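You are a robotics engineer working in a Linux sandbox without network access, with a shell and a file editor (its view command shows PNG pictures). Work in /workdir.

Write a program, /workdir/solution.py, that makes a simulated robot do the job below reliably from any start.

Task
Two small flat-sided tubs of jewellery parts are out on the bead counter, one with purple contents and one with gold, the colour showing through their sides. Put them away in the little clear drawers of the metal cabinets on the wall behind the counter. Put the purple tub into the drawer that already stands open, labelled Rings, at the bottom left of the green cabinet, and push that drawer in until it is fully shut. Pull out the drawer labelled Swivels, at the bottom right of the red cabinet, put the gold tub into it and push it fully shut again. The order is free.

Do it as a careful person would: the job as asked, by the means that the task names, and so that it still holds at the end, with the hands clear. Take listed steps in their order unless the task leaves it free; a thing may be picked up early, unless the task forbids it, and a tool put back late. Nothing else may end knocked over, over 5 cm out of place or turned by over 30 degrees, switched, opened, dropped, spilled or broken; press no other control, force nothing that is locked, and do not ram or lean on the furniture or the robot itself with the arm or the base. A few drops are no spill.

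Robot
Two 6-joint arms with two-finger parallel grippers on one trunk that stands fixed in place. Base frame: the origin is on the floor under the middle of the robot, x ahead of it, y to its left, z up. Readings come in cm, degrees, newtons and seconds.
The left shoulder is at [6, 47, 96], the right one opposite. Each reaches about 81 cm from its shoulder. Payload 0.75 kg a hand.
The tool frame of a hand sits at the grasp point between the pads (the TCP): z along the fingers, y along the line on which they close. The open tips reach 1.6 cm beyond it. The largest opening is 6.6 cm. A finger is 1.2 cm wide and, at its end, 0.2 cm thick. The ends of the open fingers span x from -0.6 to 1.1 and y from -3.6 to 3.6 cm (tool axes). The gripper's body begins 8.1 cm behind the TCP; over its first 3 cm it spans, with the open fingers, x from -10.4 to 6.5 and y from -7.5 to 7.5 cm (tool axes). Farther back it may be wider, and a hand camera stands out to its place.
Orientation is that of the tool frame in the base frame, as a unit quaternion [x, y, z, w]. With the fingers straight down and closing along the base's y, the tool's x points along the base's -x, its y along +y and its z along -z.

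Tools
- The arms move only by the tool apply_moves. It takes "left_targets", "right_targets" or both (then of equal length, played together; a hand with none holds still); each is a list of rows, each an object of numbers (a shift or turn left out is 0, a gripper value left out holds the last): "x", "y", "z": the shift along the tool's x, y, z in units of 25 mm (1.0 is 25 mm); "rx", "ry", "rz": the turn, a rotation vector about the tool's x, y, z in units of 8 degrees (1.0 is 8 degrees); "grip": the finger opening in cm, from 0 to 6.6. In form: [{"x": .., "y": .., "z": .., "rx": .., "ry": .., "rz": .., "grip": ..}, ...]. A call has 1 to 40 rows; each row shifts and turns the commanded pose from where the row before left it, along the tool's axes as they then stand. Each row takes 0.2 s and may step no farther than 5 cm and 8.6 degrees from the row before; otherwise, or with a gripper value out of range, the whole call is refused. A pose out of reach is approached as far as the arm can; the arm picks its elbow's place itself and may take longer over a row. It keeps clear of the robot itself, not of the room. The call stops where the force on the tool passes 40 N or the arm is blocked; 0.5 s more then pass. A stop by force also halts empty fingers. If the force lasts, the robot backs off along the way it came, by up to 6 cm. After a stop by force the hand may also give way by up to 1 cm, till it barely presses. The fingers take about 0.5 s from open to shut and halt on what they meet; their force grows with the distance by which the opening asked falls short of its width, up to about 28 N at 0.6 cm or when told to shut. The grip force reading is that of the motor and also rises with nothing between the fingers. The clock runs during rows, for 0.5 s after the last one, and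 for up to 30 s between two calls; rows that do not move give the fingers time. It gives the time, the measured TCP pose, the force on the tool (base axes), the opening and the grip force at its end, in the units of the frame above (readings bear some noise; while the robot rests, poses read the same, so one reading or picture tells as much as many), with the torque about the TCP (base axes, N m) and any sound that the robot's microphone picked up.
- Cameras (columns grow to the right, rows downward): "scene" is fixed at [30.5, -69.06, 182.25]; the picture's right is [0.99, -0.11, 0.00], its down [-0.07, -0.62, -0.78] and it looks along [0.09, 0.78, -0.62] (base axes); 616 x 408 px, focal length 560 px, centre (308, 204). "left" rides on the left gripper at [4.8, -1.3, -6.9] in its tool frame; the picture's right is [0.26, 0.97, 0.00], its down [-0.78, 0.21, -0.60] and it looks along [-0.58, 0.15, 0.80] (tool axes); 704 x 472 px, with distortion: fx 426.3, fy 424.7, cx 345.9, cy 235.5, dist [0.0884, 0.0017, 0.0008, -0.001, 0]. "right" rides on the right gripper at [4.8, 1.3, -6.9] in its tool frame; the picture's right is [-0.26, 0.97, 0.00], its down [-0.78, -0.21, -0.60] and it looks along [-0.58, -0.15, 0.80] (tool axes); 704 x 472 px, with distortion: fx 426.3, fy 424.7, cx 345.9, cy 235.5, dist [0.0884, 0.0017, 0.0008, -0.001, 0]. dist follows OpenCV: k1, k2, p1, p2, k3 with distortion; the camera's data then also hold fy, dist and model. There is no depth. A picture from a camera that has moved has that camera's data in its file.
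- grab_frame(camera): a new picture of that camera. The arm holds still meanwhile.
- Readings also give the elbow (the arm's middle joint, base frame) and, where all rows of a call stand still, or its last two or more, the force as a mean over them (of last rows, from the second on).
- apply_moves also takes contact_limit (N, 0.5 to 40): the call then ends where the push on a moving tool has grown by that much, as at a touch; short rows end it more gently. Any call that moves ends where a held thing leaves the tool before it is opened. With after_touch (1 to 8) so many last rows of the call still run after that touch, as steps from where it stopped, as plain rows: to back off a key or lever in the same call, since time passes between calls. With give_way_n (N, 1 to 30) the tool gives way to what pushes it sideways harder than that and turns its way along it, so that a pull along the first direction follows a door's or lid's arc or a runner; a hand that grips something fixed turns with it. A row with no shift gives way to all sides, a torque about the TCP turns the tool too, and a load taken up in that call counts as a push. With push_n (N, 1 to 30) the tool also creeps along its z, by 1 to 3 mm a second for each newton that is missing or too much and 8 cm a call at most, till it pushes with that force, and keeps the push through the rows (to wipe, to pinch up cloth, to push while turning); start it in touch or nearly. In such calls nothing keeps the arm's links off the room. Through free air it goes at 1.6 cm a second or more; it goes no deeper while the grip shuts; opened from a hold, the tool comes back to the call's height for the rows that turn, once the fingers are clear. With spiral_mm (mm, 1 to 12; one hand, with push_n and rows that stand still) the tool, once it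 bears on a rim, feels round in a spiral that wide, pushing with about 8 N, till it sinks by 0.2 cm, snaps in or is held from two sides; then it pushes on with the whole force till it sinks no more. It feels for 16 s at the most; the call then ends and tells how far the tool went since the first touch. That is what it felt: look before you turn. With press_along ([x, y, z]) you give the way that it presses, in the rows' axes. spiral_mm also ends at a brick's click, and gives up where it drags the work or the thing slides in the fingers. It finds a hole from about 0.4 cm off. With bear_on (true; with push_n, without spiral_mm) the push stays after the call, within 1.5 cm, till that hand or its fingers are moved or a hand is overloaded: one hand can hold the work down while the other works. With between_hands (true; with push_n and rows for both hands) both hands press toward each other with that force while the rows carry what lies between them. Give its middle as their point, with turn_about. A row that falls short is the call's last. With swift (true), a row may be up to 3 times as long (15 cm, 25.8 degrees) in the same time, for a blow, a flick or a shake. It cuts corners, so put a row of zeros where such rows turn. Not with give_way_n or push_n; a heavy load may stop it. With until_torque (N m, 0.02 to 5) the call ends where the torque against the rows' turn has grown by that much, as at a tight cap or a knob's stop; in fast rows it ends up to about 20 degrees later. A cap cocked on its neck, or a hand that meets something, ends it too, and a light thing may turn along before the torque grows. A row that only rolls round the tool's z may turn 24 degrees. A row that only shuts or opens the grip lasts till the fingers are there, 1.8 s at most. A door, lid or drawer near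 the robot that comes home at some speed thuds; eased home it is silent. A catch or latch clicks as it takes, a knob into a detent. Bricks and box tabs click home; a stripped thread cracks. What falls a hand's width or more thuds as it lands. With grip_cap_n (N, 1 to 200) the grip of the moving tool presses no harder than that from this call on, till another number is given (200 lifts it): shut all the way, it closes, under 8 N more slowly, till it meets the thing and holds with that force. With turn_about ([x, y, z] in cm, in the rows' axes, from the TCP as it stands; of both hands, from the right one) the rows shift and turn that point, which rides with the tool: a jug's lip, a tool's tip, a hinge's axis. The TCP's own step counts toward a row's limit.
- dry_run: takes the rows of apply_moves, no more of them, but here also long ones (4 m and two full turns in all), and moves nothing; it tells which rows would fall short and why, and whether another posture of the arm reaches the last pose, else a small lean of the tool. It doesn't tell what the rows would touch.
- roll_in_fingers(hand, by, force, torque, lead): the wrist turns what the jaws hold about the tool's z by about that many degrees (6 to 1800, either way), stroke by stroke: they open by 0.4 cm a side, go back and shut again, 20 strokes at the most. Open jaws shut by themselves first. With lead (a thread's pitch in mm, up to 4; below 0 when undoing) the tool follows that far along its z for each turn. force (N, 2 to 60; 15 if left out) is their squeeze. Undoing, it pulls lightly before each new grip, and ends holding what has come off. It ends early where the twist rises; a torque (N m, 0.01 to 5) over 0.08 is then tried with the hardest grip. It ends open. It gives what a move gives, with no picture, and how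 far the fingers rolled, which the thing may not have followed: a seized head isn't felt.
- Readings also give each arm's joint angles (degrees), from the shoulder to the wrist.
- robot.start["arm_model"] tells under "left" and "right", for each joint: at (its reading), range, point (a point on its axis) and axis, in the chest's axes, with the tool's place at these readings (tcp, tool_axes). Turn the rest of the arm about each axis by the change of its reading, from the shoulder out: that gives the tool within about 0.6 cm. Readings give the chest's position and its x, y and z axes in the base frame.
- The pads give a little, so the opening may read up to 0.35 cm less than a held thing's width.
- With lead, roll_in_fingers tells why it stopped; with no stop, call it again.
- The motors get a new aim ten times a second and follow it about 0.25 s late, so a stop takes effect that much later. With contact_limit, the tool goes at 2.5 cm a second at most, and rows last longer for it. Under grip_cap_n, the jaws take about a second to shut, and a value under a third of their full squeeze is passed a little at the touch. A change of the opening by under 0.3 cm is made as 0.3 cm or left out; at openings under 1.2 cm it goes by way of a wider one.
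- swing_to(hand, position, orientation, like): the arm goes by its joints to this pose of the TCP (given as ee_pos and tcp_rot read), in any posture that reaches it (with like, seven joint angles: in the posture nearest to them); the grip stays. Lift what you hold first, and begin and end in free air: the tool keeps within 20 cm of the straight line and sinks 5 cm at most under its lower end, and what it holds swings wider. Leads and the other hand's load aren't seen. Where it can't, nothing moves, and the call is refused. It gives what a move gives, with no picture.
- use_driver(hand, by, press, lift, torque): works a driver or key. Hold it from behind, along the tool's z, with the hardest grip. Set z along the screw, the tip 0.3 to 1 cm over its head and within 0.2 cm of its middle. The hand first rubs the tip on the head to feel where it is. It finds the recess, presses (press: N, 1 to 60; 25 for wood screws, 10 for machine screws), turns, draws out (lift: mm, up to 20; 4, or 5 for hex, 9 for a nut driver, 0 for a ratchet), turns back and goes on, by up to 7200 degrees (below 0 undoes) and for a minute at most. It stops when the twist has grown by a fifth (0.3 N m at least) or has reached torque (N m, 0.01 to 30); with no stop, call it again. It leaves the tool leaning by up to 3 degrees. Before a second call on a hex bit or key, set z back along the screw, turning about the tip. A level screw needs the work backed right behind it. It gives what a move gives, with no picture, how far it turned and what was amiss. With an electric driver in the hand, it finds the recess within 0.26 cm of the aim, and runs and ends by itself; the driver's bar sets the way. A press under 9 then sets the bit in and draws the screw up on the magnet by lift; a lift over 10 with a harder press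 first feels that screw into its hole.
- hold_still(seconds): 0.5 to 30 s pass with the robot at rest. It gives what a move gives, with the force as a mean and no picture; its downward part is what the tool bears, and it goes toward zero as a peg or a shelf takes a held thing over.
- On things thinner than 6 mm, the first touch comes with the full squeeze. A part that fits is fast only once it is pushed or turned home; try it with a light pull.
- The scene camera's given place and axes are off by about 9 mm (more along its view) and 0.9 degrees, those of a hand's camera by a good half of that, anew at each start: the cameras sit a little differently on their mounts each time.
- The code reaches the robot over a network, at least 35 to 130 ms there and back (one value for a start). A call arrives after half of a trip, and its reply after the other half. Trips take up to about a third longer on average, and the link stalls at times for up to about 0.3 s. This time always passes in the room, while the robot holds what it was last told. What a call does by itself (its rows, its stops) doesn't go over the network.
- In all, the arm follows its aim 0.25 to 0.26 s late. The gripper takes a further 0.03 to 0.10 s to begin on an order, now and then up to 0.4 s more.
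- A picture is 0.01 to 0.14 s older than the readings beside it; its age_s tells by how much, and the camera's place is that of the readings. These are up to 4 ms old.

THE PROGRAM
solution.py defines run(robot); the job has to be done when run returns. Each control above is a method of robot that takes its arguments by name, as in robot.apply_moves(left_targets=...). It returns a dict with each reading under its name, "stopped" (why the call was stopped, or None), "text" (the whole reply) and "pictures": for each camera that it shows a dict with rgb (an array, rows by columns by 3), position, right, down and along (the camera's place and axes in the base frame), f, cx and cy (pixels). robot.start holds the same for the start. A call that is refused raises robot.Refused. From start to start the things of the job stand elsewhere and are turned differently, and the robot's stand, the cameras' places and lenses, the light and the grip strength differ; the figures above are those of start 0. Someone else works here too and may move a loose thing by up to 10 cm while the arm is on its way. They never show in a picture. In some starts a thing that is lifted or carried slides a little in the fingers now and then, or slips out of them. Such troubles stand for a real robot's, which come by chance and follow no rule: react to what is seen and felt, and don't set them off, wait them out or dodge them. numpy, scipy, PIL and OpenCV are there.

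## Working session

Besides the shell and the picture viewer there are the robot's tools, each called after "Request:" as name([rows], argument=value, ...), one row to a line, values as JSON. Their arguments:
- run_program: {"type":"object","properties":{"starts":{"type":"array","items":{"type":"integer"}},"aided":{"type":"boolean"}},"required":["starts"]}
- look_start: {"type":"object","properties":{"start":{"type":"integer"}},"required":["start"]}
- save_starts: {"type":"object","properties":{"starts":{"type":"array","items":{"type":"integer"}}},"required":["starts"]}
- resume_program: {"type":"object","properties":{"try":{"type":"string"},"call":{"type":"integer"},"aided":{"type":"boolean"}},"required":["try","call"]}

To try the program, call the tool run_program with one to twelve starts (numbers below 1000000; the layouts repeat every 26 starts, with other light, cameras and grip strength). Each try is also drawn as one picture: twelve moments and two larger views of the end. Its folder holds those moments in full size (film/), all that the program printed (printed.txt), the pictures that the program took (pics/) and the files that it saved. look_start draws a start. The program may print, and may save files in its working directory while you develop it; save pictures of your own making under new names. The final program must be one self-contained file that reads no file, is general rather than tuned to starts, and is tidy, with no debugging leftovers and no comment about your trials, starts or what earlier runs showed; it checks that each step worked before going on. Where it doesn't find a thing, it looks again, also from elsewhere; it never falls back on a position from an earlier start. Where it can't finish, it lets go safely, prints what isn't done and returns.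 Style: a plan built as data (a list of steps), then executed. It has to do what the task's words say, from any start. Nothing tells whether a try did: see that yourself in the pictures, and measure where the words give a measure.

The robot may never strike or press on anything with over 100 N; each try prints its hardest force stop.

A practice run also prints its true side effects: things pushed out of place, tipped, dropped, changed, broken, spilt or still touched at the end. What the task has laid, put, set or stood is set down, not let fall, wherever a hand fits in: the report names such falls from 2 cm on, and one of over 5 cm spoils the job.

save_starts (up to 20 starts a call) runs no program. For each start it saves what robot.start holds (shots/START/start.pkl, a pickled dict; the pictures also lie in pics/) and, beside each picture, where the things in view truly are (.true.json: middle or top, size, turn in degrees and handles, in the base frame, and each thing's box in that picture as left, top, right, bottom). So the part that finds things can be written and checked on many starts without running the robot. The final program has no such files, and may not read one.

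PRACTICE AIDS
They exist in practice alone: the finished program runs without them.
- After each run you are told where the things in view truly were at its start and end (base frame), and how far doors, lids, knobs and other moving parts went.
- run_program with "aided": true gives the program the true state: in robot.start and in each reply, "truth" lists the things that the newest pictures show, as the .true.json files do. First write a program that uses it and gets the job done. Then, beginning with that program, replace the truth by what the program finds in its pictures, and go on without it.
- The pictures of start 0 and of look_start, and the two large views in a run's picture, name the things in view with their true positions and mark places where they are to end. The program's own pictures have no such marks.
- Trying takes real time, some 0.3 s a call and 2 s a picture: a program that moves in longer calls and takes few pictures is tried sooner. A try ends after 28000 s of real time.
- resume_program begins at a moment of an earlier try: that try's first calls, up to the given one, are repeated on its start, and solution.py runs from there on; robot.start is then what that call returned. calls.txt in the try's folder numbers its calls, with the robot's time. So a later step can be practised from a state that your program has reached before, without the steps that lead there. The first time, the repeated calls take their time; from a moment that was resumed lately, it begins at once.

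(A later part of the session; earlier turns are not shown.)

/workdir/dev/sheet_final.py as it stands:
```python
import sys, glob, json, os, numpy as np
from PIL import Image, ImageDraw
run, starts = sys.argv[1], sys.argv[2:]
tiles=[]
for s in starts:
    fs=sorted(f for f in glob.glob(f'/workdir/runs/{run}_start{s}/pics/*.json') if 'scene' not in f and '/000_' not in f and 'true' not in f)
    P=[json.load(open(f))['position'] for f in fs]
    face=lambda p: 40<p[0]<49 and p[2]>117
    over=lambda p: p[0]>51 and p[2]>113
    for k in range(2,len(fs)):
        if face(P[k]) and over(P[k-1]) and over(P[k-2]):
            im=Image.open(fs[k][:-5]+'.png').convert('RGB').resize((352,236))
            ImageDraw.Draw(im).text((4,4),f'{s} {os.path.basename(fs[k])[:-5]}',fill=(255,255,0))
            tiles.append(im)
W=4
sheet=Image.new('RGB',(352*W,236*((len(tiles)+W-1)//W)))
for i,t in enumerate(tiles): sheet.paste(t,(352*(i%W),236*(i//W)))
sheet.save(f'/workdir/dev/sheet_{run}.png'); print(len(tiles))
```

View /workdir/runs/028_start1061/film.png

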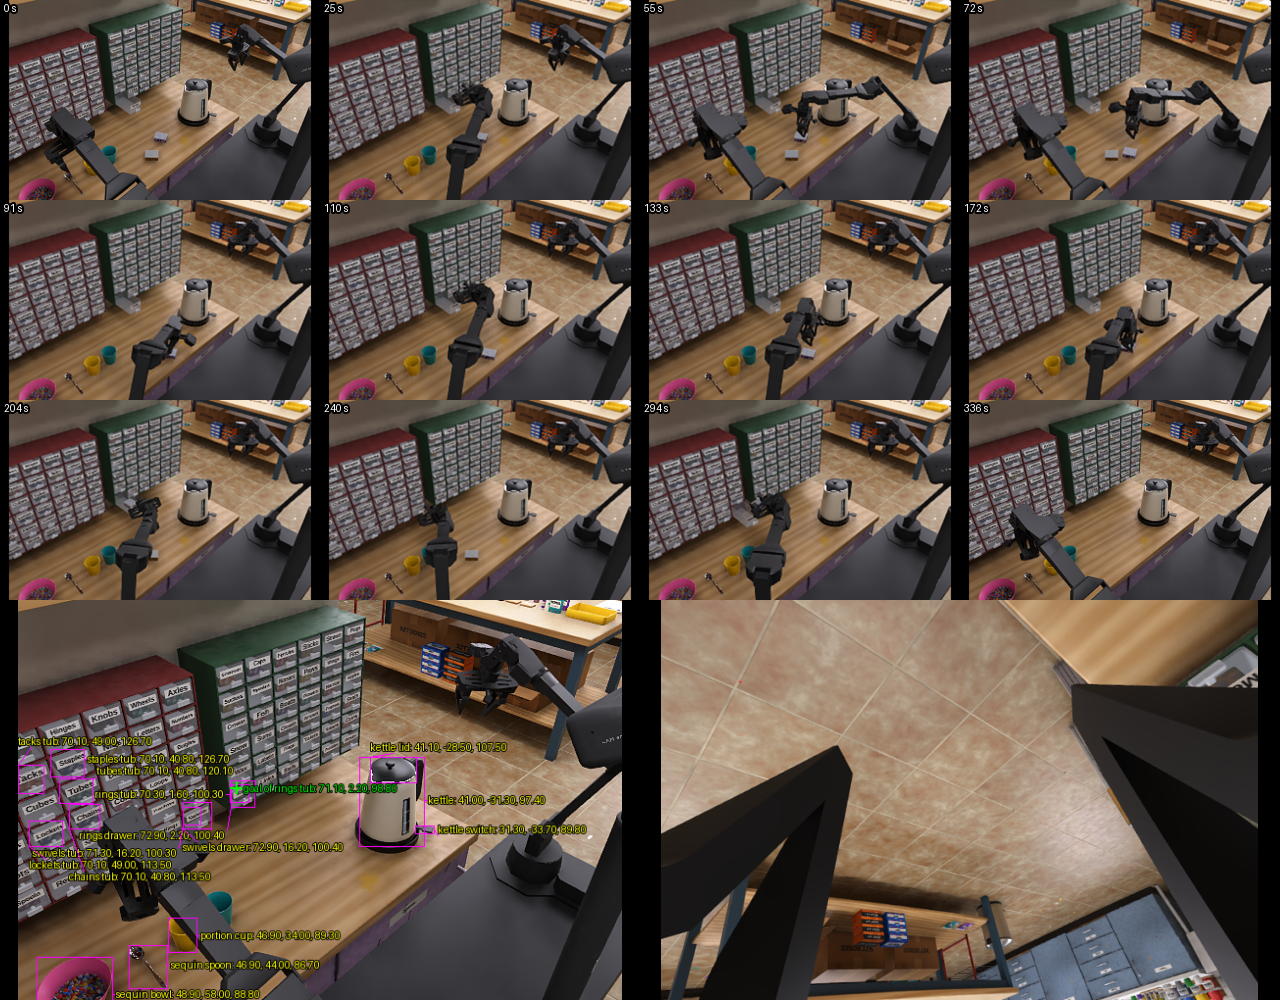

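```bash
cd /workdir; python dev/sheet_final.py 028 1054 1061; python - <<'E'
import glob, os
from PIL import Image, ImageDraw
fs=sorted(f for f in glob.glob('/workdir/runs/028_start1061/pics/*.png'))[3:27]
W=6; sheet=Image.new('RGB',(264*W,177*4+236))
for i,f in enumerate(fs):
    im=Image.open(f).convert('RGB').resize((264,177)); ImageDraw.Draw(im).text((3,3),os.path.basename(f),fill=(255,255,0)); sheet.paste(im,(264*(i%W),177*(i//W)))
sheet.paste(Image.open('/workdir/dev/sheet_028.png'),(0,177*4))
sheet.save('/workdir/dev/slip_1061.png')
E
```

```text
4
```

View /workdir/dev/slip_1061.png

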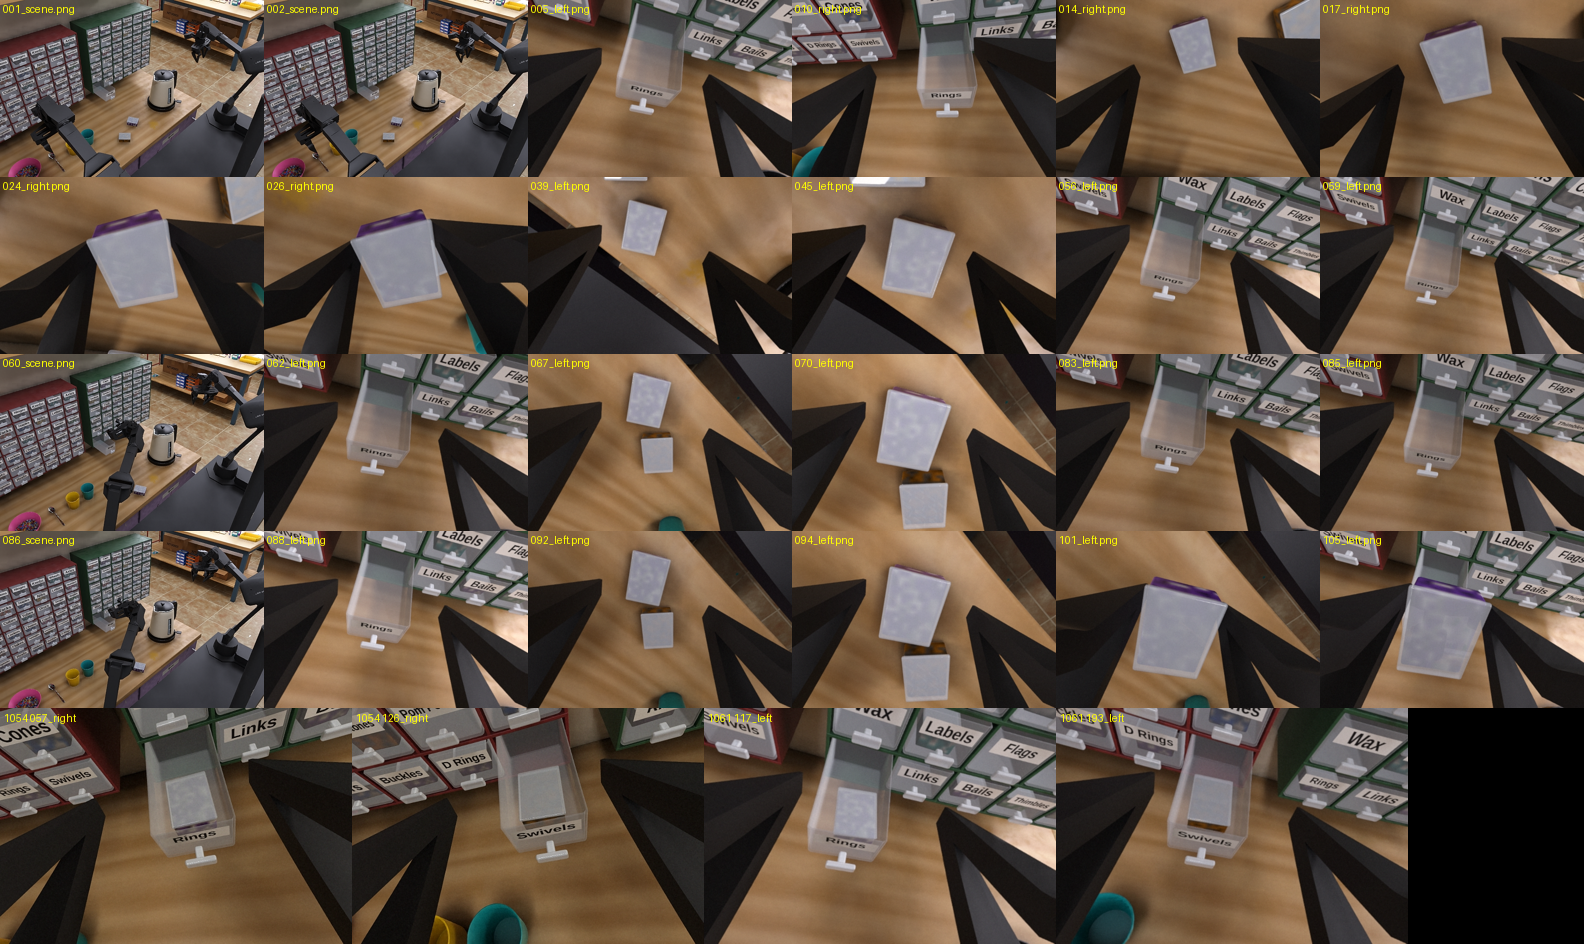

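Request:
run_program(starts=[1064,1065,20411,33017,48752,150003,271828,314159,500021,640007,777777,904512])

```text
start 1064: the program ran to its end; ended at 386 s after 176 calls; force stops 0; side effects: none; picture: runs/029_start1064/film.png
truly, at the start (base frame, cm): rings tub middle [36.6, -18.8, 87.4], turned -92.0 degrees; rings compartment top [59.6, -12.8, 98.8], turned -90.0 degrees; rings drawer middle [61.4, -12.8, 100.4], slid to 11.5 (shut 0.0, open 11.5); swivels drawer middle [72.9, 1.2, 100.4], slid to 0.0 (shut 0.0, open 11.5); swivels tub middle [39.1, -10.9, 87.4], turned 178.0 degrees; kettle lid middle [41.1, -43.5, 107.5], turned to -0.0 degrees (shut 0.0, open 82.0); kettle middle [41.0, -46.3, 97.4], turned -90.0 degrees; kettle switch middle [31.3, -48.7, 89.8], turned to 0.0 degrees (shut 0.0, open 14.0); spare jar cap middle [38.0, 61.0, 94.1], turned -90.0 degrees; sequin bowl middle [42.4, 43.0, 88.8], turned 0.0 degrees; spare jar middle [38.0, 61.0, 90.2], turned -90.0 degrees; kettle base middle [41.0, -43.2, 87.1], turned -90.0 degrees; glass gravel jar cap middle [38.0, 73.0, 94.1], turned -90.0 degrees; sequin spoon middle [40.4, 29.0, 86.7], turned 0.0 degrees; glass gravel jar middle [38.0, 73.0, 90.2], turned -90.0 degrees; frames tub middle [70.1, -45.6, 113.5], turned -94.0 degrees
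truly, at the end (base frame, cm): rings tub middle [70.7, -12.7, 100.3], turned -90.0 degrees; rings drawer middle [72.9, -12.8, 100.4], slid to -0.0 (shut 0.0, open 11.5); swivels drawer middle [72.9, 1.2, 100.4], slid to -0.0 (shut 0.0, open 11.5); swivels tub middle [70.8, 0.7, 100.3], turned -92.0 degrees; kettle lid middle [41.1, -43.5, 107.5], turned to -0.0 degrees (shut 0.0, open 82.0); kettle middle [41.0, -46.3, 97.4], turned -90.0 degrees; spare jar cap middle [38.0, 61.0, 94.1], turned -90.0 degrees; sequin bowl middle [42.4, 43.0, 88.8], turned 0.0 degrees; kettle base middle [41.0, -43.2, 87.1], turned -90.0 degrees; spare jar middle [38.0, 61.0, 90.2], turned -90.0 degrees; moons tub middle [70.1, 42.2, 120.1], turned -93.0 degrees; glass gravel jar cap middle [38.0, 73.0, 94.1], turned -90.0 degrees; berries tub middle [70.1, -45.6, 120.1], turned -87.0 degrees; washers tub middle [70.1, 42.2, 126.7], turned -91.0 degrees; wings tub middle [70.1, -45.6, 126.7], turned -92.0 degrees; cameos tub middle [70.1, 42.2, 113.5], turned -89.0 degrees
truly, parts that move: rings drawer slides from 0 (shut) to 115 (open) mm: 115 at the start, -0 to 115 on the way, -0 at the end; swivels drawer slides from 0 (shut) to 115 (open) mm: 0 at the start, 0 to 115 on the way, -0 at the end; kettle lid turns from 0 (shut) to 82 (open) degrees: -0 at the start, -0 to -0 on the way, -0 at the end; kettle switch turns from 0 (shut) to 14 (open) degrees: 0 at the start, 0 to 0 on the way, 0 at the end; snow drawer slides from 0 (shut) to 115 (open) mm: -0 at the start, -0 to -0 on the way, -0 at the end; wax drawer slides from 0 (shut) to 115 (open) mm: 0 at the start, 0 to 0 on the way, 0 at the end; crowns drawer slides from 0 (shut) to 115 (open) mm: 0 at the start, 0 to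 0 on the way, 0 at the end; suns drawer slides from 0 (shut) to 115 (open) mm: 0 at the start, 0 to 0 on the way, 0 at the end
Trying to put the purple tub into the Rings drawer: the tub slipped out of the fingers.
Both tubs are put away and both drawers are shut.

start 1065: the program ran to its end; ended at 220 s after 108 calls; force stops 1, the hardest at 40 N; side effects: none; picture: runs/029_start1065/film.png
truly, at the start (base frame, cm): rings tub middle [30.8, -4.5, 87.4], turned -76.0 degrees; rings compartment top [59.6, -2.8, 98.8], turned -90.0 degrees; rings drawer middle [61.4, -2.8, 100.4], slid to 11.5 (shut 0.0, open 11.5); swivels drawer middle [72.9, 11.2, 100.4], slid to 0.0 (shut 0.0, open 11.5); swivels tub middle [36.1, 17.6, 87.4], turned -88.0 degrees; kettle lid middle [41.1, -33.5, 107.5], turned to -0.0 degrees (shut 0.0, open 82.0); kettle middle [41.0, -36.3, 97.4], turned -90.0 degrees; kettle switch middle [31.3, -38.7, 89.8], turned to 0.0 degrees (shut 0.0, open 14.0); spare jar cap middle [38.0, 71.0, 94.1], turned -90.0 degrees; sequin bowl middle [48.2, 53.0, 88.8], turned 0.0 degrees; kettle base middle [41.0, -33.2, 87.1], turned -90.0 degrees; sequin spoon middle [46.2, 39.0, 86.7], turned 0.0 degrees; portion cup middle [46.2, 29.0, 89.3], turned 0.0 degrees; spare jar middle [38.0, 71.0, 90.2], turned -90.0 degrees; seals tub middle [70.1, -43.8, 113.5], turned -87.0 degrees; lockets tub middle [70.1, 44.0, 113.5], turned -88.0 degrees
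truly, at the end (base frame, cm): rings tub middle [70.0, -2.3, 100.3], turned -91.0 degrees; rings drawer middle [72.9, -2.8, 100.4], slid to -0.0 (shut 0.0, open 11.5); swivels drawer middle [72.9, 11.2, 100.4], slid to -0.0 (shut 0.0, open 11.5); swivels tub middle [70.2, 11.3, 100.3], turned -93.0 degrees; kettle lid middle [41.1, -33.5, 107.5], turned to -0.0 degrees (shut 0.0, open 82.0); kettle middle [41.0, -36.3, 97.4], turned -90.0 degrees; kettle switch middle [31.3, -38.7, 89.8], turned to 0.0 degrees (shut 0.0, open 14.0); spare jar cap middle [38.0, 71.0, 94.1], turned -90.0 degrees; sequin bowl middle [48.2, 53.0, 88.8], turned 0.0 degrees; kettle base middle [41.0, -33.2, 87.1], turned -90.0 degrees; moons tub middle [70.1, 52.2, 120.1], turned -93.0 degrees; tacks tub middle [70.1, 44.0, 126.7], turned -92.0 degrees; fins tub middle [70.1, -43.8, 126.7], turned -92.0 degrees; washers tub middle [70.1, 52.2, 126.7], turned -91.0 degrees; lockets tub middle [70.1, 44.0, 113.5], turned -88.0 degrees; seals tub middle [70.1, -43.8, 113.5], turned -87.0 degrees
truly, parts that move: rings drawer slides from 0 (shut) to 115 (open) mm: 115 at the start, -0 to 115 on the way, -0 at the end; swivels drawer slides from 0 (shut) to 115 (open) mm: 0 at the start, 0 to 114.7 on the way, -0 at the end; kettle lid turns from 0 (shut) to 82 (open) degrees: -0 at the start, -0 to -0 on the way, -0 at the end; kettle switch turns from 0 (shut) to 14 (open) degrees: 0 at the start, 0 to 0 on the way, 0 at the end; snow drawer slides from 0 (shut) to 115 (open) mm: -0 at the start, -0 to -0 on the way, -0 at the end; wax drawer slides from 0 (shut) to 115 (open) mm: 0 at the start, 0 to 0 on the way, 0 at the end; crowns drawer slides from 0 (shut) to 115 (open) mm: 0 at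 the start, 0 to 0 on the way, 0 at the end; suns drawer slides from 0 (shut) to 115 (open) mm: 0 at the start, 0 to 0 on the way, 0 at the end
Both tubs are put away and both drawers are shut.

start 20411: the program ran to its end; ended at 209 s after 102 calls; force stops 1, the hardest at 40 N; side effects: none; picture: runs/029_start20411/film.png
truly, at the start (base frame, cm): rings tub middle [32.5, -21.7, 87.4], turned 173.0 degrees; rings compartment top [59.6, -22.8, 98.8], turned -90.0 degrees; rings drawer middle [61.4, -22.8, 100.4], slid to 11.5 (shut 0.0, open 11.5); swivels drawer middle [72.9, -8.8, 100.4], slid to 0.0 (shut 0.0, open 11.5); swivels tub middle [28.0, -12.3, 87.4], turned -165.0 degrees; spare jar cap middle [38.0, 51.0, 94.1], turned -90.0 degrees; glass gravel jar cap middle [38.0, 63.0, 94.1], turned -90.0 degrees; spare jar middle [38.0, 51.0, 90.2], turned -90.0 degrees; glass gravel jar middle [38.0, 63.0, 90.2], turned -90.0 degrees; sequin bowl middle [41.6, 33.0, 88.8], turned 0.0 degrees; measuring jug middle [51.5, 65.0, 93.2], turned 0.0 degrees; bead jar cap middle [38.0, 75.0, 94.1], turned -90.0 degrees; kettle lid middle [41.1, -53.5, 107.5], turned to -0.0 degrees (shut 0.0, open 82.0); bead jar middle [38.0, 75.0, 90.2], turned -90.0 degrees; sequin spoon middle [39.6, 19.0, 86.7], turned 0.0 degrees; tiles drawer middle [72.9, 46.2, 113.6], slid to -0.0 (shut 0.0, open 11.5)
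truly, at the end (base frame, cm): rings tub middle [71.2, -22.8, 100.3], turned -86.0 degrees; rings compartment top [71.1, -22.8, 98.8], turned -90.0 degrees; rings drawer middle [72.9, -22.8, 100.4], slid to -0.0 (shut 0.0, open 11.5); swivels drawer middle [72.9, -8.8, 100.4], slid to -0.0 (shut 0.0, open 11.5); kettle lid middle [41.1, -53.5, 107.5], turned to -0.0 degrees (shut 0.0, open 82.0); spare jar cap middle [38.0, 51.0, 94.1], turned -90.0 degrees; glass gravel jar cap middle [38.0, 63.0, 94.1], turned -90.0 degrees; spare jar middle [38.0, 51.0, 90.2], turned -90.0 degrees; kettle middle [41.0, -56.3, 97.4], turned -90.0 degrees; glass gravel jar middle [38.0, 63.0, 90.2], turned -90.0 degrees; sequin bowl middle [41.6, 33.0, 88.8], turned 0.0 degrees; measuring jug middle [51.5, 65.0, 93.2], turned 0.0 degrees; kettle base middle [41.0, -53.2, 87.1], turned -90.0 degrees; bead jar cap middle [38.0, 75.0, 94.1], turned -90.0 degrees; flowers tub middle [70.1, -47.4, 120.1], turned -90.0 degrees; paws tub middle [70.1, -47.4, 126.7], turned -91.0 degrees
truly, parts that move: rings drawer slides from 0 (shut) to 115 (open) mm: 115 at the start, -0 to 115 on the way, -0 at the end; swivels drawer slides from 0 (shut) to 115 (open) mm: 0 at the start, 0 to 115 on the way, -0 at the end; kettle lid turns from 0 (shut) to 82 (open) degrees: -0 at the start, -0 to -0 on the way, -0 at the end; tiles drawer slides from 0 (shut) to 115 (open) mm: -0 at the start, -0 to -0 on the way, -0 at the end; snow drawer slides from 0 (shut) to 115 (open) mm: -0 at the start, -0 to -0 on the way, -0 at the end; wax drawer slides from 0 (shut) to 115 (open) mm: 0 at the start, 0 to 0 on the way, 0 at the end; suns drawer slides from 0 (shut) to 115 (open) mm: 0 at the start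, 0 to 0 on the way, 0 at the end; crowns drawer slides from 0 (shut) to 115 (open) mm: 0 at the start, 0 to 0 on the way, 0 at the end
Both tubs are put away and both drawers are shut.

start 33017: the program ran to its end; ended at 261 s after 117 calls; force stops 0; side effects: none; picture: runs/029_start33017/film.png
truly, at the start (base frame, cm): rings tub middle [38.8, -0.6, 87.4], turned -8.0 degrees; rings compartment top [59.6, 2.2, 98.8], turned -90.0 degrees; rings drawer middle [61.4, 2.2, 100.4], slid to 11.5 (shut 0.0, open 11.5); swivels drawer middle [72.9, 16.2, 100.4], slid to 0.0 (shut 0.0, open 11.5); swivels tub middle [38.4, 8.1, 87.4], turned -93.0 degrees; kettle lid middle [41.1, -28.5, 107.5], turned to -0.0 degrees (shut 0.0, open 82.0); kettle middle [41.0, -31.3, 97.4], turned -90.0 degrees; kettle switch middle [31.3, -33.7, 89.8], turned to 0.0 degrees (shut 0.0, open 14.0); portion cup middle [44.1, 34.0, 89.3], turned 0.0 degrees; sequin spoon middle [44.1, 44.0, 86.7], turned 0.0 degrees; sequin bowl middle [46.1, 58.0, 88.8], turned 0.0 degrees; kettle base middle [41.0, -28.2, 87.1], turned -90.0 degrees; spare jar cap middle [38.0, 76.0, 94.1], turned -90.0 degrees; portion cup middle [44.1, 25.0, 89.3], turned 0.0 degrees; spare jar middle [38.0, 76.0, 90.2], turned -90.0 degrees; seals tub middle [70.1, -38.8, 113.5], turned -87.0 degrees
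truly, at the end (base frame, cm): rings tub middle [70.9, 1.5, 100.3], turned 87.0 degrees; rings drawer middle [72.9, 2.2, 100.4], slid to -0.0 (shut 0.0, open 11.5); swivels drawer middle [72.9, 16.2, 100.4], slid to -0.0 (shut 0.0, open 11.5); swivels tub middle [70.9, 16.1, 100.3], turned 86.0 degrees; kettle lid middle [41.1, -28.5, 107.5], turned to -0.0 degrees (shut 0.0, open 82.0); kettle middle [41.0, -31.3, 97.4], turned -90.0 degrees; kettle switch middle [31.3, -33.7, 89.8], turned to 0.0 degrees (shut 0.0, open 14.0); kettle base middle [41.0, -28.2, 87.1], turned -90.0 degrees; portion cup middle [44.1, 34.0, 89.3], turned 0.0 degrees; portion cup middle [44.1, 25.0, 89.3], turned 0.0 degrees; nibs tub middle [70.1, 32.6, 126.7], turned -88.0 degrees; seals tub middle [70.1, -38.8, 113.5], turned -87.0 degrees; cords tub middle [70.1, 32.6, 113.5], turned -94.0 degrees; coins tub middle [70.1, -38.8, 106.9], turned -92.0 degrees; fins tub middle [70.1, -38.8, 126.7], turned -92.0 degrees; rhinestones tub middle [70.1, 32.6, 106.9], turned -92.0 degrees
truly, parts that move: rings drawer slides from 0 (shut) to 115 (open) mm: 115 at the start, -0 to 115 on the way, -0 at the end; swivels drawer slides from 0 (shut) to 115 (open) mm: 0 at the start, 0 to 113.3 on the way, -0 at the end; kettle lid turns from 0 (shut) to 82 (open) degrees: -0 at the start, -0 to -0 on the way, -0 at the end; kettle switch turns from 0 (shut) to 14 (open) degrees: 0 at the start, 0 to 0 on the way, 0 at the end; snow drawer slides from 0 (shut) to 115 (open) mm: -0 at the start, -0 to -0 on the way, -0 at the end; wax drawer slides from 0 (shut) to 115 (open) mm: 0 at the start, 0 to 0 on the way, 0 at the end; crowns drawer slides from 0 (shut) to 115 (open) mm: 0 at the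 start, 0 to 0 on the way, 0 at the end; suns drawer slides from 0 (shut) to 115 (open) mm: 0 at the start, 0 to 0 on the way, 0 at the end
Both tubs are put away and both drawers are shut.

start 48752: the program ran to its end; ended at 512 s after 150 calls; force stops 0; side effects: none; picture: runs/029_start48752/film.png
truly, at the start (base frame, cm): rings tub middle [33.2, -26.3, 87.4], turned -34.0 degrees; rings compartment top [59.6, -22.8, 98.8], turned -90.0 degrees; rings drawer middle [61.4, -22.8, 100.4], slid to 11.5 (shut 0.0, open 11.5); swivels drawer middle [72.9, -8.8, 100.4], slid to 0.0 (shut 0.0, open 11.5); swivels tub middle [36.2, -2.6, 87.4], turned -26.0 degrees; kettle lid middle [41.1, -53.5, 107.5], turned to -0.0 degrees (shut 0.0, open 82.0); spare jar cap middle [38.0, 51.0, 94.1], turned -90.0 degrees; kettle middle [41.0, -56.3, 97.4], turned -90.0 degrees; glass gravel jar cap middle [38.0, 63.0, 94.1], turned -90.0 degrees; spare jar middle [38.0, 51.0, 90.2], turned -90.0 degrees; kettle switch middle [31.3, -58.7, 89.8], turned to 0.0 degrees (shut 0.0, open 14.0); kettle base middle [41.0, -53.2, 87.1], turned -90.0 degrees; glass gravel jar middle [38.0, 63.0, 90.2], turned -90.0 degrees; measuring jug middle [51.5, 65.0, 93.2], turned 0.0 degrees; bead jar cap middle [38.0, 75.0, 94.1], turned -90.0 degrees; sequin bowl middle [49.9, 33.0, 88.8], turned 0.0 degrees
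truly, at the end (base frame, cm): rings tub middle [35.5, -36.0, 87.4], turned -38.0 degrees; rings compartment top [59.6, -22.8, 98.8], turned -90.0 degrees; rings drawer middle [61.4, -22.8, 100.4], slid to 11.5 (shut 0.0, open 11.5); swivels drawer middle [72.9, -8.8, 100.4], slid to 0.0 (shut 0.0, open 11.5); swivels tub middle [36.2, -2.6, 87.4], turned -26.0 degrees; kettle lid middle [41.1, -53.5, 107.5], turned to -0.0 degrees (shut 0.0, open 82.0); spare jar cap middle [38.0, 51.0, 94.1], turned -90.0 degrees; glass gravel jar cap middle [38.0, 63.0, 94.1], turned -90.0 degrees; spare jar middle [38.0, 51.0, 90.2], turned -90.0 degrees; kettle middle [41.0, -56.3, 97.4], turned -90.0 degrees; glass gravel jar middle [38.0, 63.0, 90.2], turned -90.0 degrees; kettle switch middle [31.3, -58.7, 89.8], turned to 0.0 degrees (shut 0.0, open 14.0); measuring jug middle [51.5, 65.0, 93.2], turned 0.0 degrees; bead jar cap middle [38.0, 75.0, 94.1], turned -90.0 degrees; kettle base middle [41.0, -53.2, 87.1], turned -90.0 degrees; sequin bowl middle [49.9, 33.0, 88.8], turned 0.0 degrees
truly, parts that move: rings drawer slides from 0 (shut) to 115 (open) mm: 115 at the start, 115 to 115 on the way, 115 at the end; swivels drawer slides from 0 (shut) to 115 (open) mm: 0 at the start, 0 to 0 on the way, 0 at the end; kettle lid turns from 0 (shut) to 82 (open) degrees: -0 at the start, -0 to -0 on the way, -0 at the end; kettle switch turns from 0 (shut) to 14 (open) degrees: 0 at the start, 0 to 0 on the way, 0 at the end; snow drawer slides from 0 (shut) to 115 (open) mm: -0 at the start, -0 to -0 on the way, -0 at the end; wax drawer slides from 0 (shut) to 115 (open) mm: 0 at the start, 0 to 0 on the way, 0 at the end; crowns drawer slides from 0 (shut) to 115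 (open) mm: 0 at the start, 0 to 0 on the way, 0 at the end; suns drawer slides from 0 (shut) to 115 (open) mm: 0 at the start, 0 to 0 on the way, 0 at the end
Trying to put the purple tub into the Rings drawer: the purple tub is nowhere to be seen on the counter.
Trying to put the purple tub into the Rings drawer: the purple tub is nowhere to be seen on the counter.
Trying to put the purple tub into the Rings drawer: the purple tub is nowhere to be seen on the counter.
Trying to put the purple tub into the Rings drawer: the purple tub is nowhere to be seen on the counter.
Trying to put the purple tub into the Rings drawer: the purple tub is nowhere to be seen on the counter.
Trying to put the purple tub into the Rings drawer: the purple tub is nowhere to be seen on the counter.
Not done: put the purple tub into the Rings drawer; shut the Rings drawer; pull out the Swivels drawer; put the gold tub into the Swivels drawer; shut the Swivels drawer.

start 150003: the program ran to its end; ended at 236 s after 122 calls; force stops 2, the hardest at 40 N; side effects: none; picture: runs/029_start150003/film.png
truly, at the start (base frame, cm): rings tub middle [41.2, -3.5, 87.4], turned -92.0 degrees; rings drawer middle [61.4, 2.2, 100.4], slid to 11.5 (shut 0.0, open 11.5); swivels drawer middle [72.9, 16.2, 100.4], slid to 0.0 (shut 0.0, open 11.5); swivels tub middle [32.9, 10.1, 87.4], turned 137.0 degrees; swivels compartment top [71.1, 16.2, 98.8], turned -90.0 degrees; kettle lid middle [41.1, -28.5, 107.5], turned to -0.0 degrees (shut 0.0, open 82.0); kettle middle [41.0, -31.3, 97.4], turned -90.0 degrees; kettle switch middle [31.3, -33.7, 89.8], turned to 0.0 degrees (shut 0.0, open 14.0); portion cup middle [41.8, 34.0, 89.3], turned 0.0 degrees; sequin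 spoon middle [41.8, 44.0, 86.7], turned 0.0 degrees; sequin bowl middle [43.8, 58.0, 88.8], turned 0.0 degrees; kettle base middle [41.0, -28.2, 87.1], turned -90.0 degrees; portion cup middle [41.8, 25.0, 89.3], turned 0.0 degrees; spare jar cap middle [38.0, 76.0, 94.1], turned -90.0 degrees; spare jar middle [38.0, 76.0, 90.2], turned -90.0 degrees; chains tub middle [70.1, 40.8, 113.5], turned -92.0 degrees
truly, at the end (base frame, cm): rings tub middle [71.0, 1.8, 100.3], turned -91.0 degrees; rings drawer middle [72.9, 2.2, 100.4], slid to -0.0 (shut 0.0, open 11.5); swivels drawer middle [72.9, 16.2, 100.4], slid to -0.0 (shut 0.0, open 11.5); swivels tub middle [70.6, 16.1, 100.3], turned 96.0 degrees; kettle lid middle [41.1, -28.5, 107.5], turned to -0.0 degrees (shut 0.0, open 82.0); kettle middle [41.0, -31.3, 97.4], turned -90.0 degrees; kettle switch middle [31.3, -33.7, 89.8], turned to 0.0 degrees (shut 0.0, open 14.0); portion cup middle [41.8, 34.0, 89.3], turned 0.0 degrees; kettle base middle [41.0, -28.2, 87.1], turned -90.0 degrees; sequin spoon middle [41.8, 44.0, 86.7], turned 0.0 degrees; tubes tub middle [70.1, 40.8, 120.1], turned -91.0 degrees; staples tub middle [70.1, 40.8, 126.7], turned -93.0 degrees; chains tub middle [70.1, 40.8, 113.5], turned -92.0 degrees; portion cup middle [41.8, 25.0, 89.3], turned 0.0 degrees; nibs tub middle [70.1, 32.6, 126.7], turned -88.0 degrees; tubes drawer middle [72.9, 40.8, 120.2], slid to -0.0 (shut 0.0, open 11.5)
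truly, parts that move: rings drawer slides from 0 (shut) to 115 (open) mm: 115 at the start, -0 to 115 on the way, -0 at the end; swivels drawer slides from 0 (shut) to 115 (open) mm: 0 at the start, 0 to 113.7 on the way, -0 at the end; kettle lid turns from 0 (shut) to 82 (open) degrees: -0 at the start, -0 to -0 on the way, -0 at the end; kettle switch turns from 0 (shut) to 14 (open) degrees: 0 at the start, 0 to 0 on the way, 0 at the end; snow drawer slides from 0 (shut) to 115 (open) mm: -0 at the start, -0 to -0 on the way, -0 at the end; wax drawer slides from 0 (shut) to 115 (open) mm: 0 at the start, 0 to 0 on the way, 0 at the end; crowns drawer slides from 0 (shut) to 115 (open) mm: 0 at the start, 0 to 0 on the way, 0 at the end; suns drawer slides from 0 (shut) to 115 (open) mm: 0 at the start, 0 to 0 on the way, 0 at the end
Both tubs are put away and both drawers are shut.

start 271828: the program ran to its end; ended at 278 s after 139 calls; force stops 1, the hardest at 40 N; side effects: none; picture: runs/029_start271828/film.png
truly, at the start (base frame, cm): rings tub middle [36.6, -18.8, 87.4], turned -92.0 degrees; rings compartment top [59.6, -12.8, 98.8], turned -90.0 degrees; rings drawer middle [61.4, -12.8, 100.4], slid to 11.5 (shut 0.0, open 11.5); swivels drawer middle [72.9, 1.2, 100.4], slid to 0.0 (shut 0.0, open 11.5); swivels tub middle [39.1, -10.9, 87.4], turned 178.0 degrees; swivels compartment top [71.1, 1.2, 98.8], turned -90.0 degrees; kettle lid middle [41.1, -43.5, 107.5], turned to -0.0 degrees (shut 0.0, open 82.0); kettle middle [41.0, -46.3, 97.4], turned -90.0 degrees; kettle switch middle [31.3, -48.7, 89.8], turned to 0.0 degrees (shut 0.0, open 14.0); spare jar cap middle [38.0, 61.0, 94.1], turned -90.0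 degrees; sequin bowl middle [42.4, 43.0, 88.8], turned 0.0 degrees; spare jar middle [38.0, 61.0, 90.2], turned -90.0 degrees; kettle base middle [41.0, -43.2, 87.1], turned -90.0 degrees; glass gravel jar cap middle [38.0, 73.0, 94.1], turned -90.0 degrees; sequin spoon middle [40.4, 29.0, 86.7], turned 0.0 degrees; glass gravel jar middle [38.0, 73.0, 90.2], turned -90.0 degrees
truly, at the end (base frame, cm): rings tub middle [71.1, -12.8, 100.3], turned -89.0 degrees; rings drawer middle [72.9, -12.8, 100.4], slid to -0.0 (shut 0.0, open 11.5); swivels drawer middle [72.9, 1.2, 100.4], slid to -0.0 (shut 0.0, open 11.5); swivels tub middle [71.3, 0.6, 100.3], turned 97.0 degrees; swivels compartment top [71.1, 1.2, 98.8], turned -90.0 degrees; kettle lid middle [41.1, -43.5, 107.5], turned to -0.0 degrees (shut 0.0, open 82.0); kettle middle [41.0, -46.3, 97.4], turned -90.0 degrees; spare jar cap middle [38.0, 61.0, 94.1], turned -90.0 degrees; sequin bowl middle [42.4, 43.0, 88.8], turned 0.0 degrees; spare jar middle [38.0, 61.0, 90.2], turned -90.0 degrees; kettle base middle [41.0, -43.2, 87.1], turned -90.0 degrees; glass gravel jar cap middle [38.0, 73.0, 94.1], turned -90.0 degrees; moons tub middle [70.1, 42.2, 120.1], turned -93.0 degrees; berries tub middle [70.1, -45.6, 120.1], turned -87.0 degrees; washers tub middle [70.1, 42.2, 126.7], turned -91.0 degrees; cameos tub middle [70.1, 42.2, 113.5], turned -89.0 degrees
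truly, parts that move: rings drawer slides from 0 (shut) to 115 (open) mm: 115 at the start, -0 to 115 on the way, -0 at the end; swivels drawer slides from 0 (shut) to 115 (open) mm: 0 at the start, 0 to 114.5 on the way, -0 at the end; kettle lid turns from 0 (shut) to 82 (open) degrees: -0 at the start, -0 to -0 on the way, -0 at the end; kettle switch turns from 0 (shut) to 14 (open) degrees: 0 at the start, 0 to 0 on the way, 0 at the end; snow drawer slides from 0 (shut) to 115 (open) mm: -0 at the start, -0 to -0 on the way, -0 at the end; wax drawer slides from 0 (shut) to 115 (open) mm: 0 at the start, 0 to 0 on the way, 0 at the end; crowns drawer slides from 0 (shut) to 115 (open) mm: 0 at the start, 0 to 0 on the way, 0 at the end; links drawer slides from 0 (shut) to 115 (open) mm: 0 at the start, 0 to 0 on the way, 0 at the end
Both tubs are put away and both drawers are shut.

start 314159: the program ran to its end; ended at 214 s after 99 calls; force stops 0; side effects: none; picture: runs/029_start314159/film.png
truly, at the start (base frame, cm): rings tub middle [32.5, -21.7, 87.4], turned 173.0 degrees; rings compartment top [59.6, -22.8, 98.8], turned -90.0 degrees; rings drawer middle [61.4, -22.8, 100.4], slid to 11.5 (shut 0.0, open 11.5); swivels drawer middle [72.9, -8.8, 100.4], slid to 0.0 (shut 0.0, open 11.5); swivels tub middle [28.0, -12.3, 87.4], turned -165.0 degrees; spare jar cap middle [38.0, 51.0, 94.1], turned -90.0 degrees; glass gravel jar cap middle [38.0, 63.0, 94.1], turned -90.0 degrees; spare jar middle [38.0, 51.0, 90.2], turned -90.0 degrees; kettle lid middle [41.1, -53.5, 107.5], turned to -0.0 degrees (shut 0.0, open 82.0); glass gravel jar middle [38.0, 63.0, 90.2], turned -90.0 degrees; sequin bowl middle [41.6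, 33.0, 88.8], turned 0.0 degrees; measuring jug middle [51.5, 65.0, 93.2], turned 0.0 degrees; bead jar cap middle [38.0, 75.0, 94.1], turned -90.0 degrees; bead jar middle [38.0, 75.0, 90.2], turned -90.0 degrees; kettle middle [41.0, -56.3, 97.4], turned -90.0 degrees; suckers tub middle [70.1, -22.8, 126.7], turned -95.0 degrees
truly, at the end (base frame, cm): rings drawer middle [72.9, -22.8, 100.4], slid to -0.0 (shut 0.0, open 11.5); swivels drawer middle [72.9, -8.8, 100.4], slid to -0.0 (shut 0.0, open 11.5); kettle lid middle [41.1, -53.5, 107.5], turned to -0.0 degrees (shut 0.0, open 82.0); spare jar cap middle [38.0, 51.0, 94.1], turned -90.0 degrees; glass gravel jar cap middle [38.0, 63.0, 94.1], turned -90.0 degrees; spare jar middle [38.0, 51.0, 90.2], turned -90.0 degrees; kettle middle [41.0, -56.3, 97.4], turned -90.0 degrees; glass gravel jar middle [38.0, 63.0, 90.2], turned -90.0 degrees; sequin bowl middle [41.6, 33.0, 88.8], turned 0.0 degrees; kettle base middle [41.0, -53.2, 87.1], turned -90.0 degrees; measuring jug middle [51.5, 65.0, 93.2], turned 0.0 degrees; bead jar cap middle [38.0, 75.0, 94.1], turned -90.0 degrees; flowers tub middle [70.1, -47.4, 120.1], turned -90.0 degrees; paws tub middle [70.1, -47.4, 126.7], turned -91.0 degrees; arrows tub middle [70.1, -47.4, 113.5], turned -87.0 degrees; berries tub middle [70.1, -55.6, 120.1], turned -87.0 degrees
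truly, parts that move: rings drawer slides from 0 (shut) to 115 (open) mm: 115 at the start, -0 to 115 on the way, -0 at the end; swivels drawer slides from 0 (shut) to 115 (open) mm: 0 at the start, 0 to 113.4 on the way, -0 at the end; kettle lid turns from 0 (shut) to 82 (open) degrees: -0 at the start, -0 to -0 on the way, -0 at the end; snow drawer slides from 0 (shut) to 115 (open) mm: -0 at the start, -0 to -0 on the way, -0 at the end; wax drawer slides from 0 (shut) to 115 (open) mm: 0 at the start, 0 to 0 on the way, 0 at the end; crowns drawer slides from 0 (shut) to 115 (open) mm: 0 at the start, 0 to 0 on the way, 0 at the end; suns drawer slides from 0 (shut) to 115 (open) mm: 0 at the start, 0 to 0 on the way, 0 at the end; labels drawer slides from 0 (shut) to 115 (open) mm: 0 at the start, 0 to 0 on the way, 0 at the end
Both tubs are put away and both drawers are shut.

start 500021: the program ran to its end; ended at 250 s after 121 calls; force stops 0; side effects: none; picture: runs/029_start500021/film.png
truly, at the start (base frame, cm): rings tub middle [30.9, 16.0, 87.4], turned -180.0 degrees; rings drawer middle [61.4, 12.2, 100.4], slid to 11.5 (shut 0.0, open 11.5); swivels drawer middle [72.9, 26.2, 100.4], slid to 0.0 (shut 0.0, open 11.5); swivels tub middle [30.6, 26.3, 87.4], turned 116.0 degrees; portion cup middle [36.0, 49.6, 89.3], turned 0.0 degrees; portion cup middle [36.0, 40.6, 89.3], turned 0.0 degrees; kettle lid middle [41.1, -18.5, 107.5], turned to -0.0 degrees (shut 0.0, open 82.0); sequin spoon middle [36.0, 59.6, 86.7], turned 0.0 degrees; kettle switch middle [31.3, -23.7, 89.8], turned to 0.0 degrees (shut 0.0, open 14.0); kettle middle [41.0, -21.3, 97.4], turned -90.0 degrees; sequin bowl middle [38.0, 73.6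, 88.8], turned 0.0 degrees; chains tub middle [70.1, 50.8, 113.5], turned -92.0 degrees; cords tub middle [70.1, 42.6, 113.5], turned -94.0 degrees; tubes tub middle [70.1, 50.8, 120.1], turned -91.0 degrees; rhinestones tub middle [70.1, 42.6, 106.9], turned -92.0 degrees; staples tub middle [70.1, 50.8, 126.7], turned -93.0 degrees
truly, at the end (base frame, cm): rings tub middle [70.0, 11.9, 100.3], turned 89.0 degrees; rings drawer middle [72.9, 12.2, 100.4], slid to -0.0 (shut 0.0, open 11.5); swivels drawer middle [72.9, 26.2, 100.4], slid to -0.0 (shut 0.0, open 11.5); swivels tub middle [70.8, 26.3, 100.3], turned 87.0 degrees; swivels compartment top [71.1, 26.2, 98.8], turned -90.0 degrees; kettle lid middle [41.1, -18.5, 107.5], turned to -0.0 degrees (shut 0.0, open 82.0); portion cup middle [36.0, 49.6, 89.3], turned 0.0 degrees; portion cup middle [36.0, 40.6, 89.3], turned 0.0 degrees; kettle switch middle [31.3, -23.7, 89.8], turned to 0.0 degrees (shut 0.0, open 14.0); kettle middle [41.0, -21.3, 97.4], turned -90.0 degrees; tubes tub middle [70.1, 50.8, 120.1], turned -91.0 degrees; staples tub middle [70.1, 50.8, 126.7], turned -93.0 degrees; nibs tub middle [70.1, 42.6, 126.7], turned -88.0 degrees; chains tub middle [70.1, 50.8, 113.5], turned -92.0 degrees; cords tub middle [70.1, 42.6, 113.5], turned -94.0 degrees; hinges tub middle [70.1, 50.8, 133.3], turned -89.0 degrees
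truly, parts that move: rings drawer slides from 0 (shut) to 115 (open) mm: 115 at the start, -0 to 115 on the way, -0 at the end; swivels drawer slides from 0 (shut) to 115 (open) mm: 0 at the start, 0 to 115 on the way, -0 at the end; kettle lid turns from 0 (shut) to 82 (open) degrees: -0 at the start, -0 to -0 on the way, -0 at the end; kettle switch turns from 0 (shut) to 14 (open) degrees: 0 at the start, 0 to 0 on the way, 0 at the end; snow drawer slides from 0 (shut) to 115 (open) mm: -0 at the start, -0 to -0 on the way, -0 at the end; wax drawer slides from 0 (shut) to 115 (open) mm: 0 at the start, 0 to 0 on the way, 0 at the end; crowns drawer slides from 0 (shut) to 115 (open) mm: 0 at the start, 0 to 0 on the way, 0 at the end; suns drawer slides from 0 (shut) to 115 (open) mm: 0 at the start, 0 to 0 on the way, 0 at the end
Trying to put the purple tub into the Rings drawer: the tub slipped out of the fingers.
Both tubs are put away and both drawers are shut.

start 640007: the program ran to its end; ended at 230 s after 110 calls; force stops 0; side effects: none; picture: runs/029_start640007/film.png
truly, at the start (base frame, cm): rings tub middle [30.3, 0.7, 87.4], turned 64.0 degrees; rings compartment top [59.6, 7.2, 98.8], turned -90.0 degrees; rings drawer middle [61.4, 7.2, 100.4], slid to 11.5 (shut 0.0, open 11.5); swivels drawer middle [72.9, 21.2, 100.4], slid to 0.0 (shut 0.0, open 11.5); swivels tub middle [29.6, 8.9, 87.4], turned -118.0 degrees; kettle lid middle [41.1, -23.5, 107.5], turned to -0.0 degrees (shut 0.0, open 82.0); kettle middle [41.0, -26.3, 97.4], turned -90.0 degrees; portion cup middle [47.1, 39.0, 89.3], turned 0.0 degrees; sequin spoon middle [47.1, 49.0, 86.7], turned 0.0 degrees; portion cup middle [47.1, 30.0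, 89.3], turned 0.0 degrees; sequin bowl middle [49.1, 63.0, 88.8], turned 0.0 degrees; kettle base middle [41.0, -23.2, 87.1], turned -90.0 degrees; spare jar cap middle [38.0, 81.0, 94.1], turned -90.0 degrees; nibs tub middle [70.1, 37.6, 126.7], turned -88.0 degrees; chains drawer middle [72.9, 45.8, 113.6], slid to -0.0 (shut 0.0, open 11.5); sliders tub middle [70.1, 45.8, 100.3], turned -85.0 degrees
truly, at the end (base frame, cm): rings tub middle [70.8, 7.0, 100.3], turned 81.0 degrees; rings drawer middle [72.9, 7.2, 100.4], slid to -0.0 (shut 0.0, open 11.5); swivels drawer middle [72.9, 21.2, 100.4], slid to -0.0 (shut 0.0, open 11.5); swivels tub middle [69.9, 21.2, 100.3], turned -94.0 degrees; kettle lid middle [41.1, -23.5, 107.5], turned to -0.0 degrees (shut 0.0, open 82.0); kettle middle [41.0, -26.3, 97.4], turned -90.0 degrees; portion cup middle [47.1, 39.0, 89.3], turned 0.0 degrees; sequin spoon middle [47.1, 49.0, 86.7], turned 0.0 degrees; kettle base middle [41.0, -23.2, 87.1], turned -90.0 degrees; nibs tub middle [70.1, 37.6, 126.7], turned -88.0 degrees; portion cup middle [47.1, 30.0, 89.3], turned 0.0 degrees; hinges tub middle [70.1, 45.8, 133.3], turned -89.0 degrees; sequin bowl middle [49.1, 63.0, 88.8], turned 0.0 degrees; tubes drawer middle [72.9, 45.8, 120.2], slid to -0.0 (shut 0.0, open 11.5); knobs tub middle [70.1, 37.6, 133.3], turned -92.0 degrees; staples drawer middle [72.9, 45.8, 126.8], slid to 0.0 (shut 0.0, open 11.5)
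truly, parts that move: rings drawer slides from 0 (shut) to 115 (open) mm: 115 at the start, -0 to 115 on the way, -0 at the end; swivels drawer slides from 0 (shut) to 115 (open) mm: 0 at the start, 0 to 115 on the way, -0 at the end; kettle lid turns from 0 (shut) to 82 (open) degrees: -0 at the start, -0 to -0 on the way, -0 at the end; chains drawer slides from 0 (shut) to 115 (open) mm: -0 at the start, -0 to -0 on the way, -0 at the end; snow drawer slides from 0 (shut) to 115 (open) mm: -0 at the start, -0 to -0 on the way, -0 at the end; wax drawer slides from 0 (shut) to 115 (open) mm: 0 at the start, 0 to 0 on the way, 0 at the end; crowns drawer slides from 0 (shut) to 115 (open) mm: 0 at the start, 0 to 0 on the way, 0 at the end; suns drawer slides from 0 (shut) to 115 (open) mm: 0 at the start, 0 to 0 on the way, 0 at the end
Both tubs are put away and both drawers are shut.

start 777777: the program ran to its end; ended at 262 s after 117 calls; force stops 1, the hardest at 40 N; side effects: none; picture: runs/029_start777777/film.png
truly, at the start (base frame, cm): rings tub middle [32.8, -4.5, 87.4], turned 135.0 degrees; rings compartment top [59.6, -2.8, 98.8], turned -90.0 degrees; rings drawer middle [61.4, -2.8, 100.4], slid to 11.5 (shut 0.0, open 11.5); swivels drawer middle [72.9, 11.2, 100.4], slid to 0.0 (shut 0.0, open 11.5); swivels tub middle [40.9, 6.3, 87.4], turned 153.0 degrees; kettle lid middle [41.1, -33.5, 107.5], turned to -0.0 degrees (shut 0.0, open 82.0); kettle middle [41.0, -36.3, 97.4], turned -90.0 degrees; kettle switch middle [31.3, -38.7, 89.8], turned to 0.0 degrees (shut 0.0, open 14.0); sequin bowl middle [45.8, 53.0, 88.8], turned 0.0 degrees; spare jar cap middle [38.0, 71.0, 94.1], turned -90.0 degrees;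 kettle base middle [41.0, -33.2, 87.1], turned -90.0 degrees; sequin spoon middle [43.8, 39.0, 86.7], turned 0.0 degrees; portion cup middle [43.8, 29.0, 89.3], turned 0.0 degrees; spare jar middle [38.0, 71.0, 90.2], turned -90.0 degrees; portion cup middle [43.8, 20.0, 89.3], turned 0.0 degrees; glass gravel jar cap middle [38.0, 83.0, 94.1], turned -90.0 degrees
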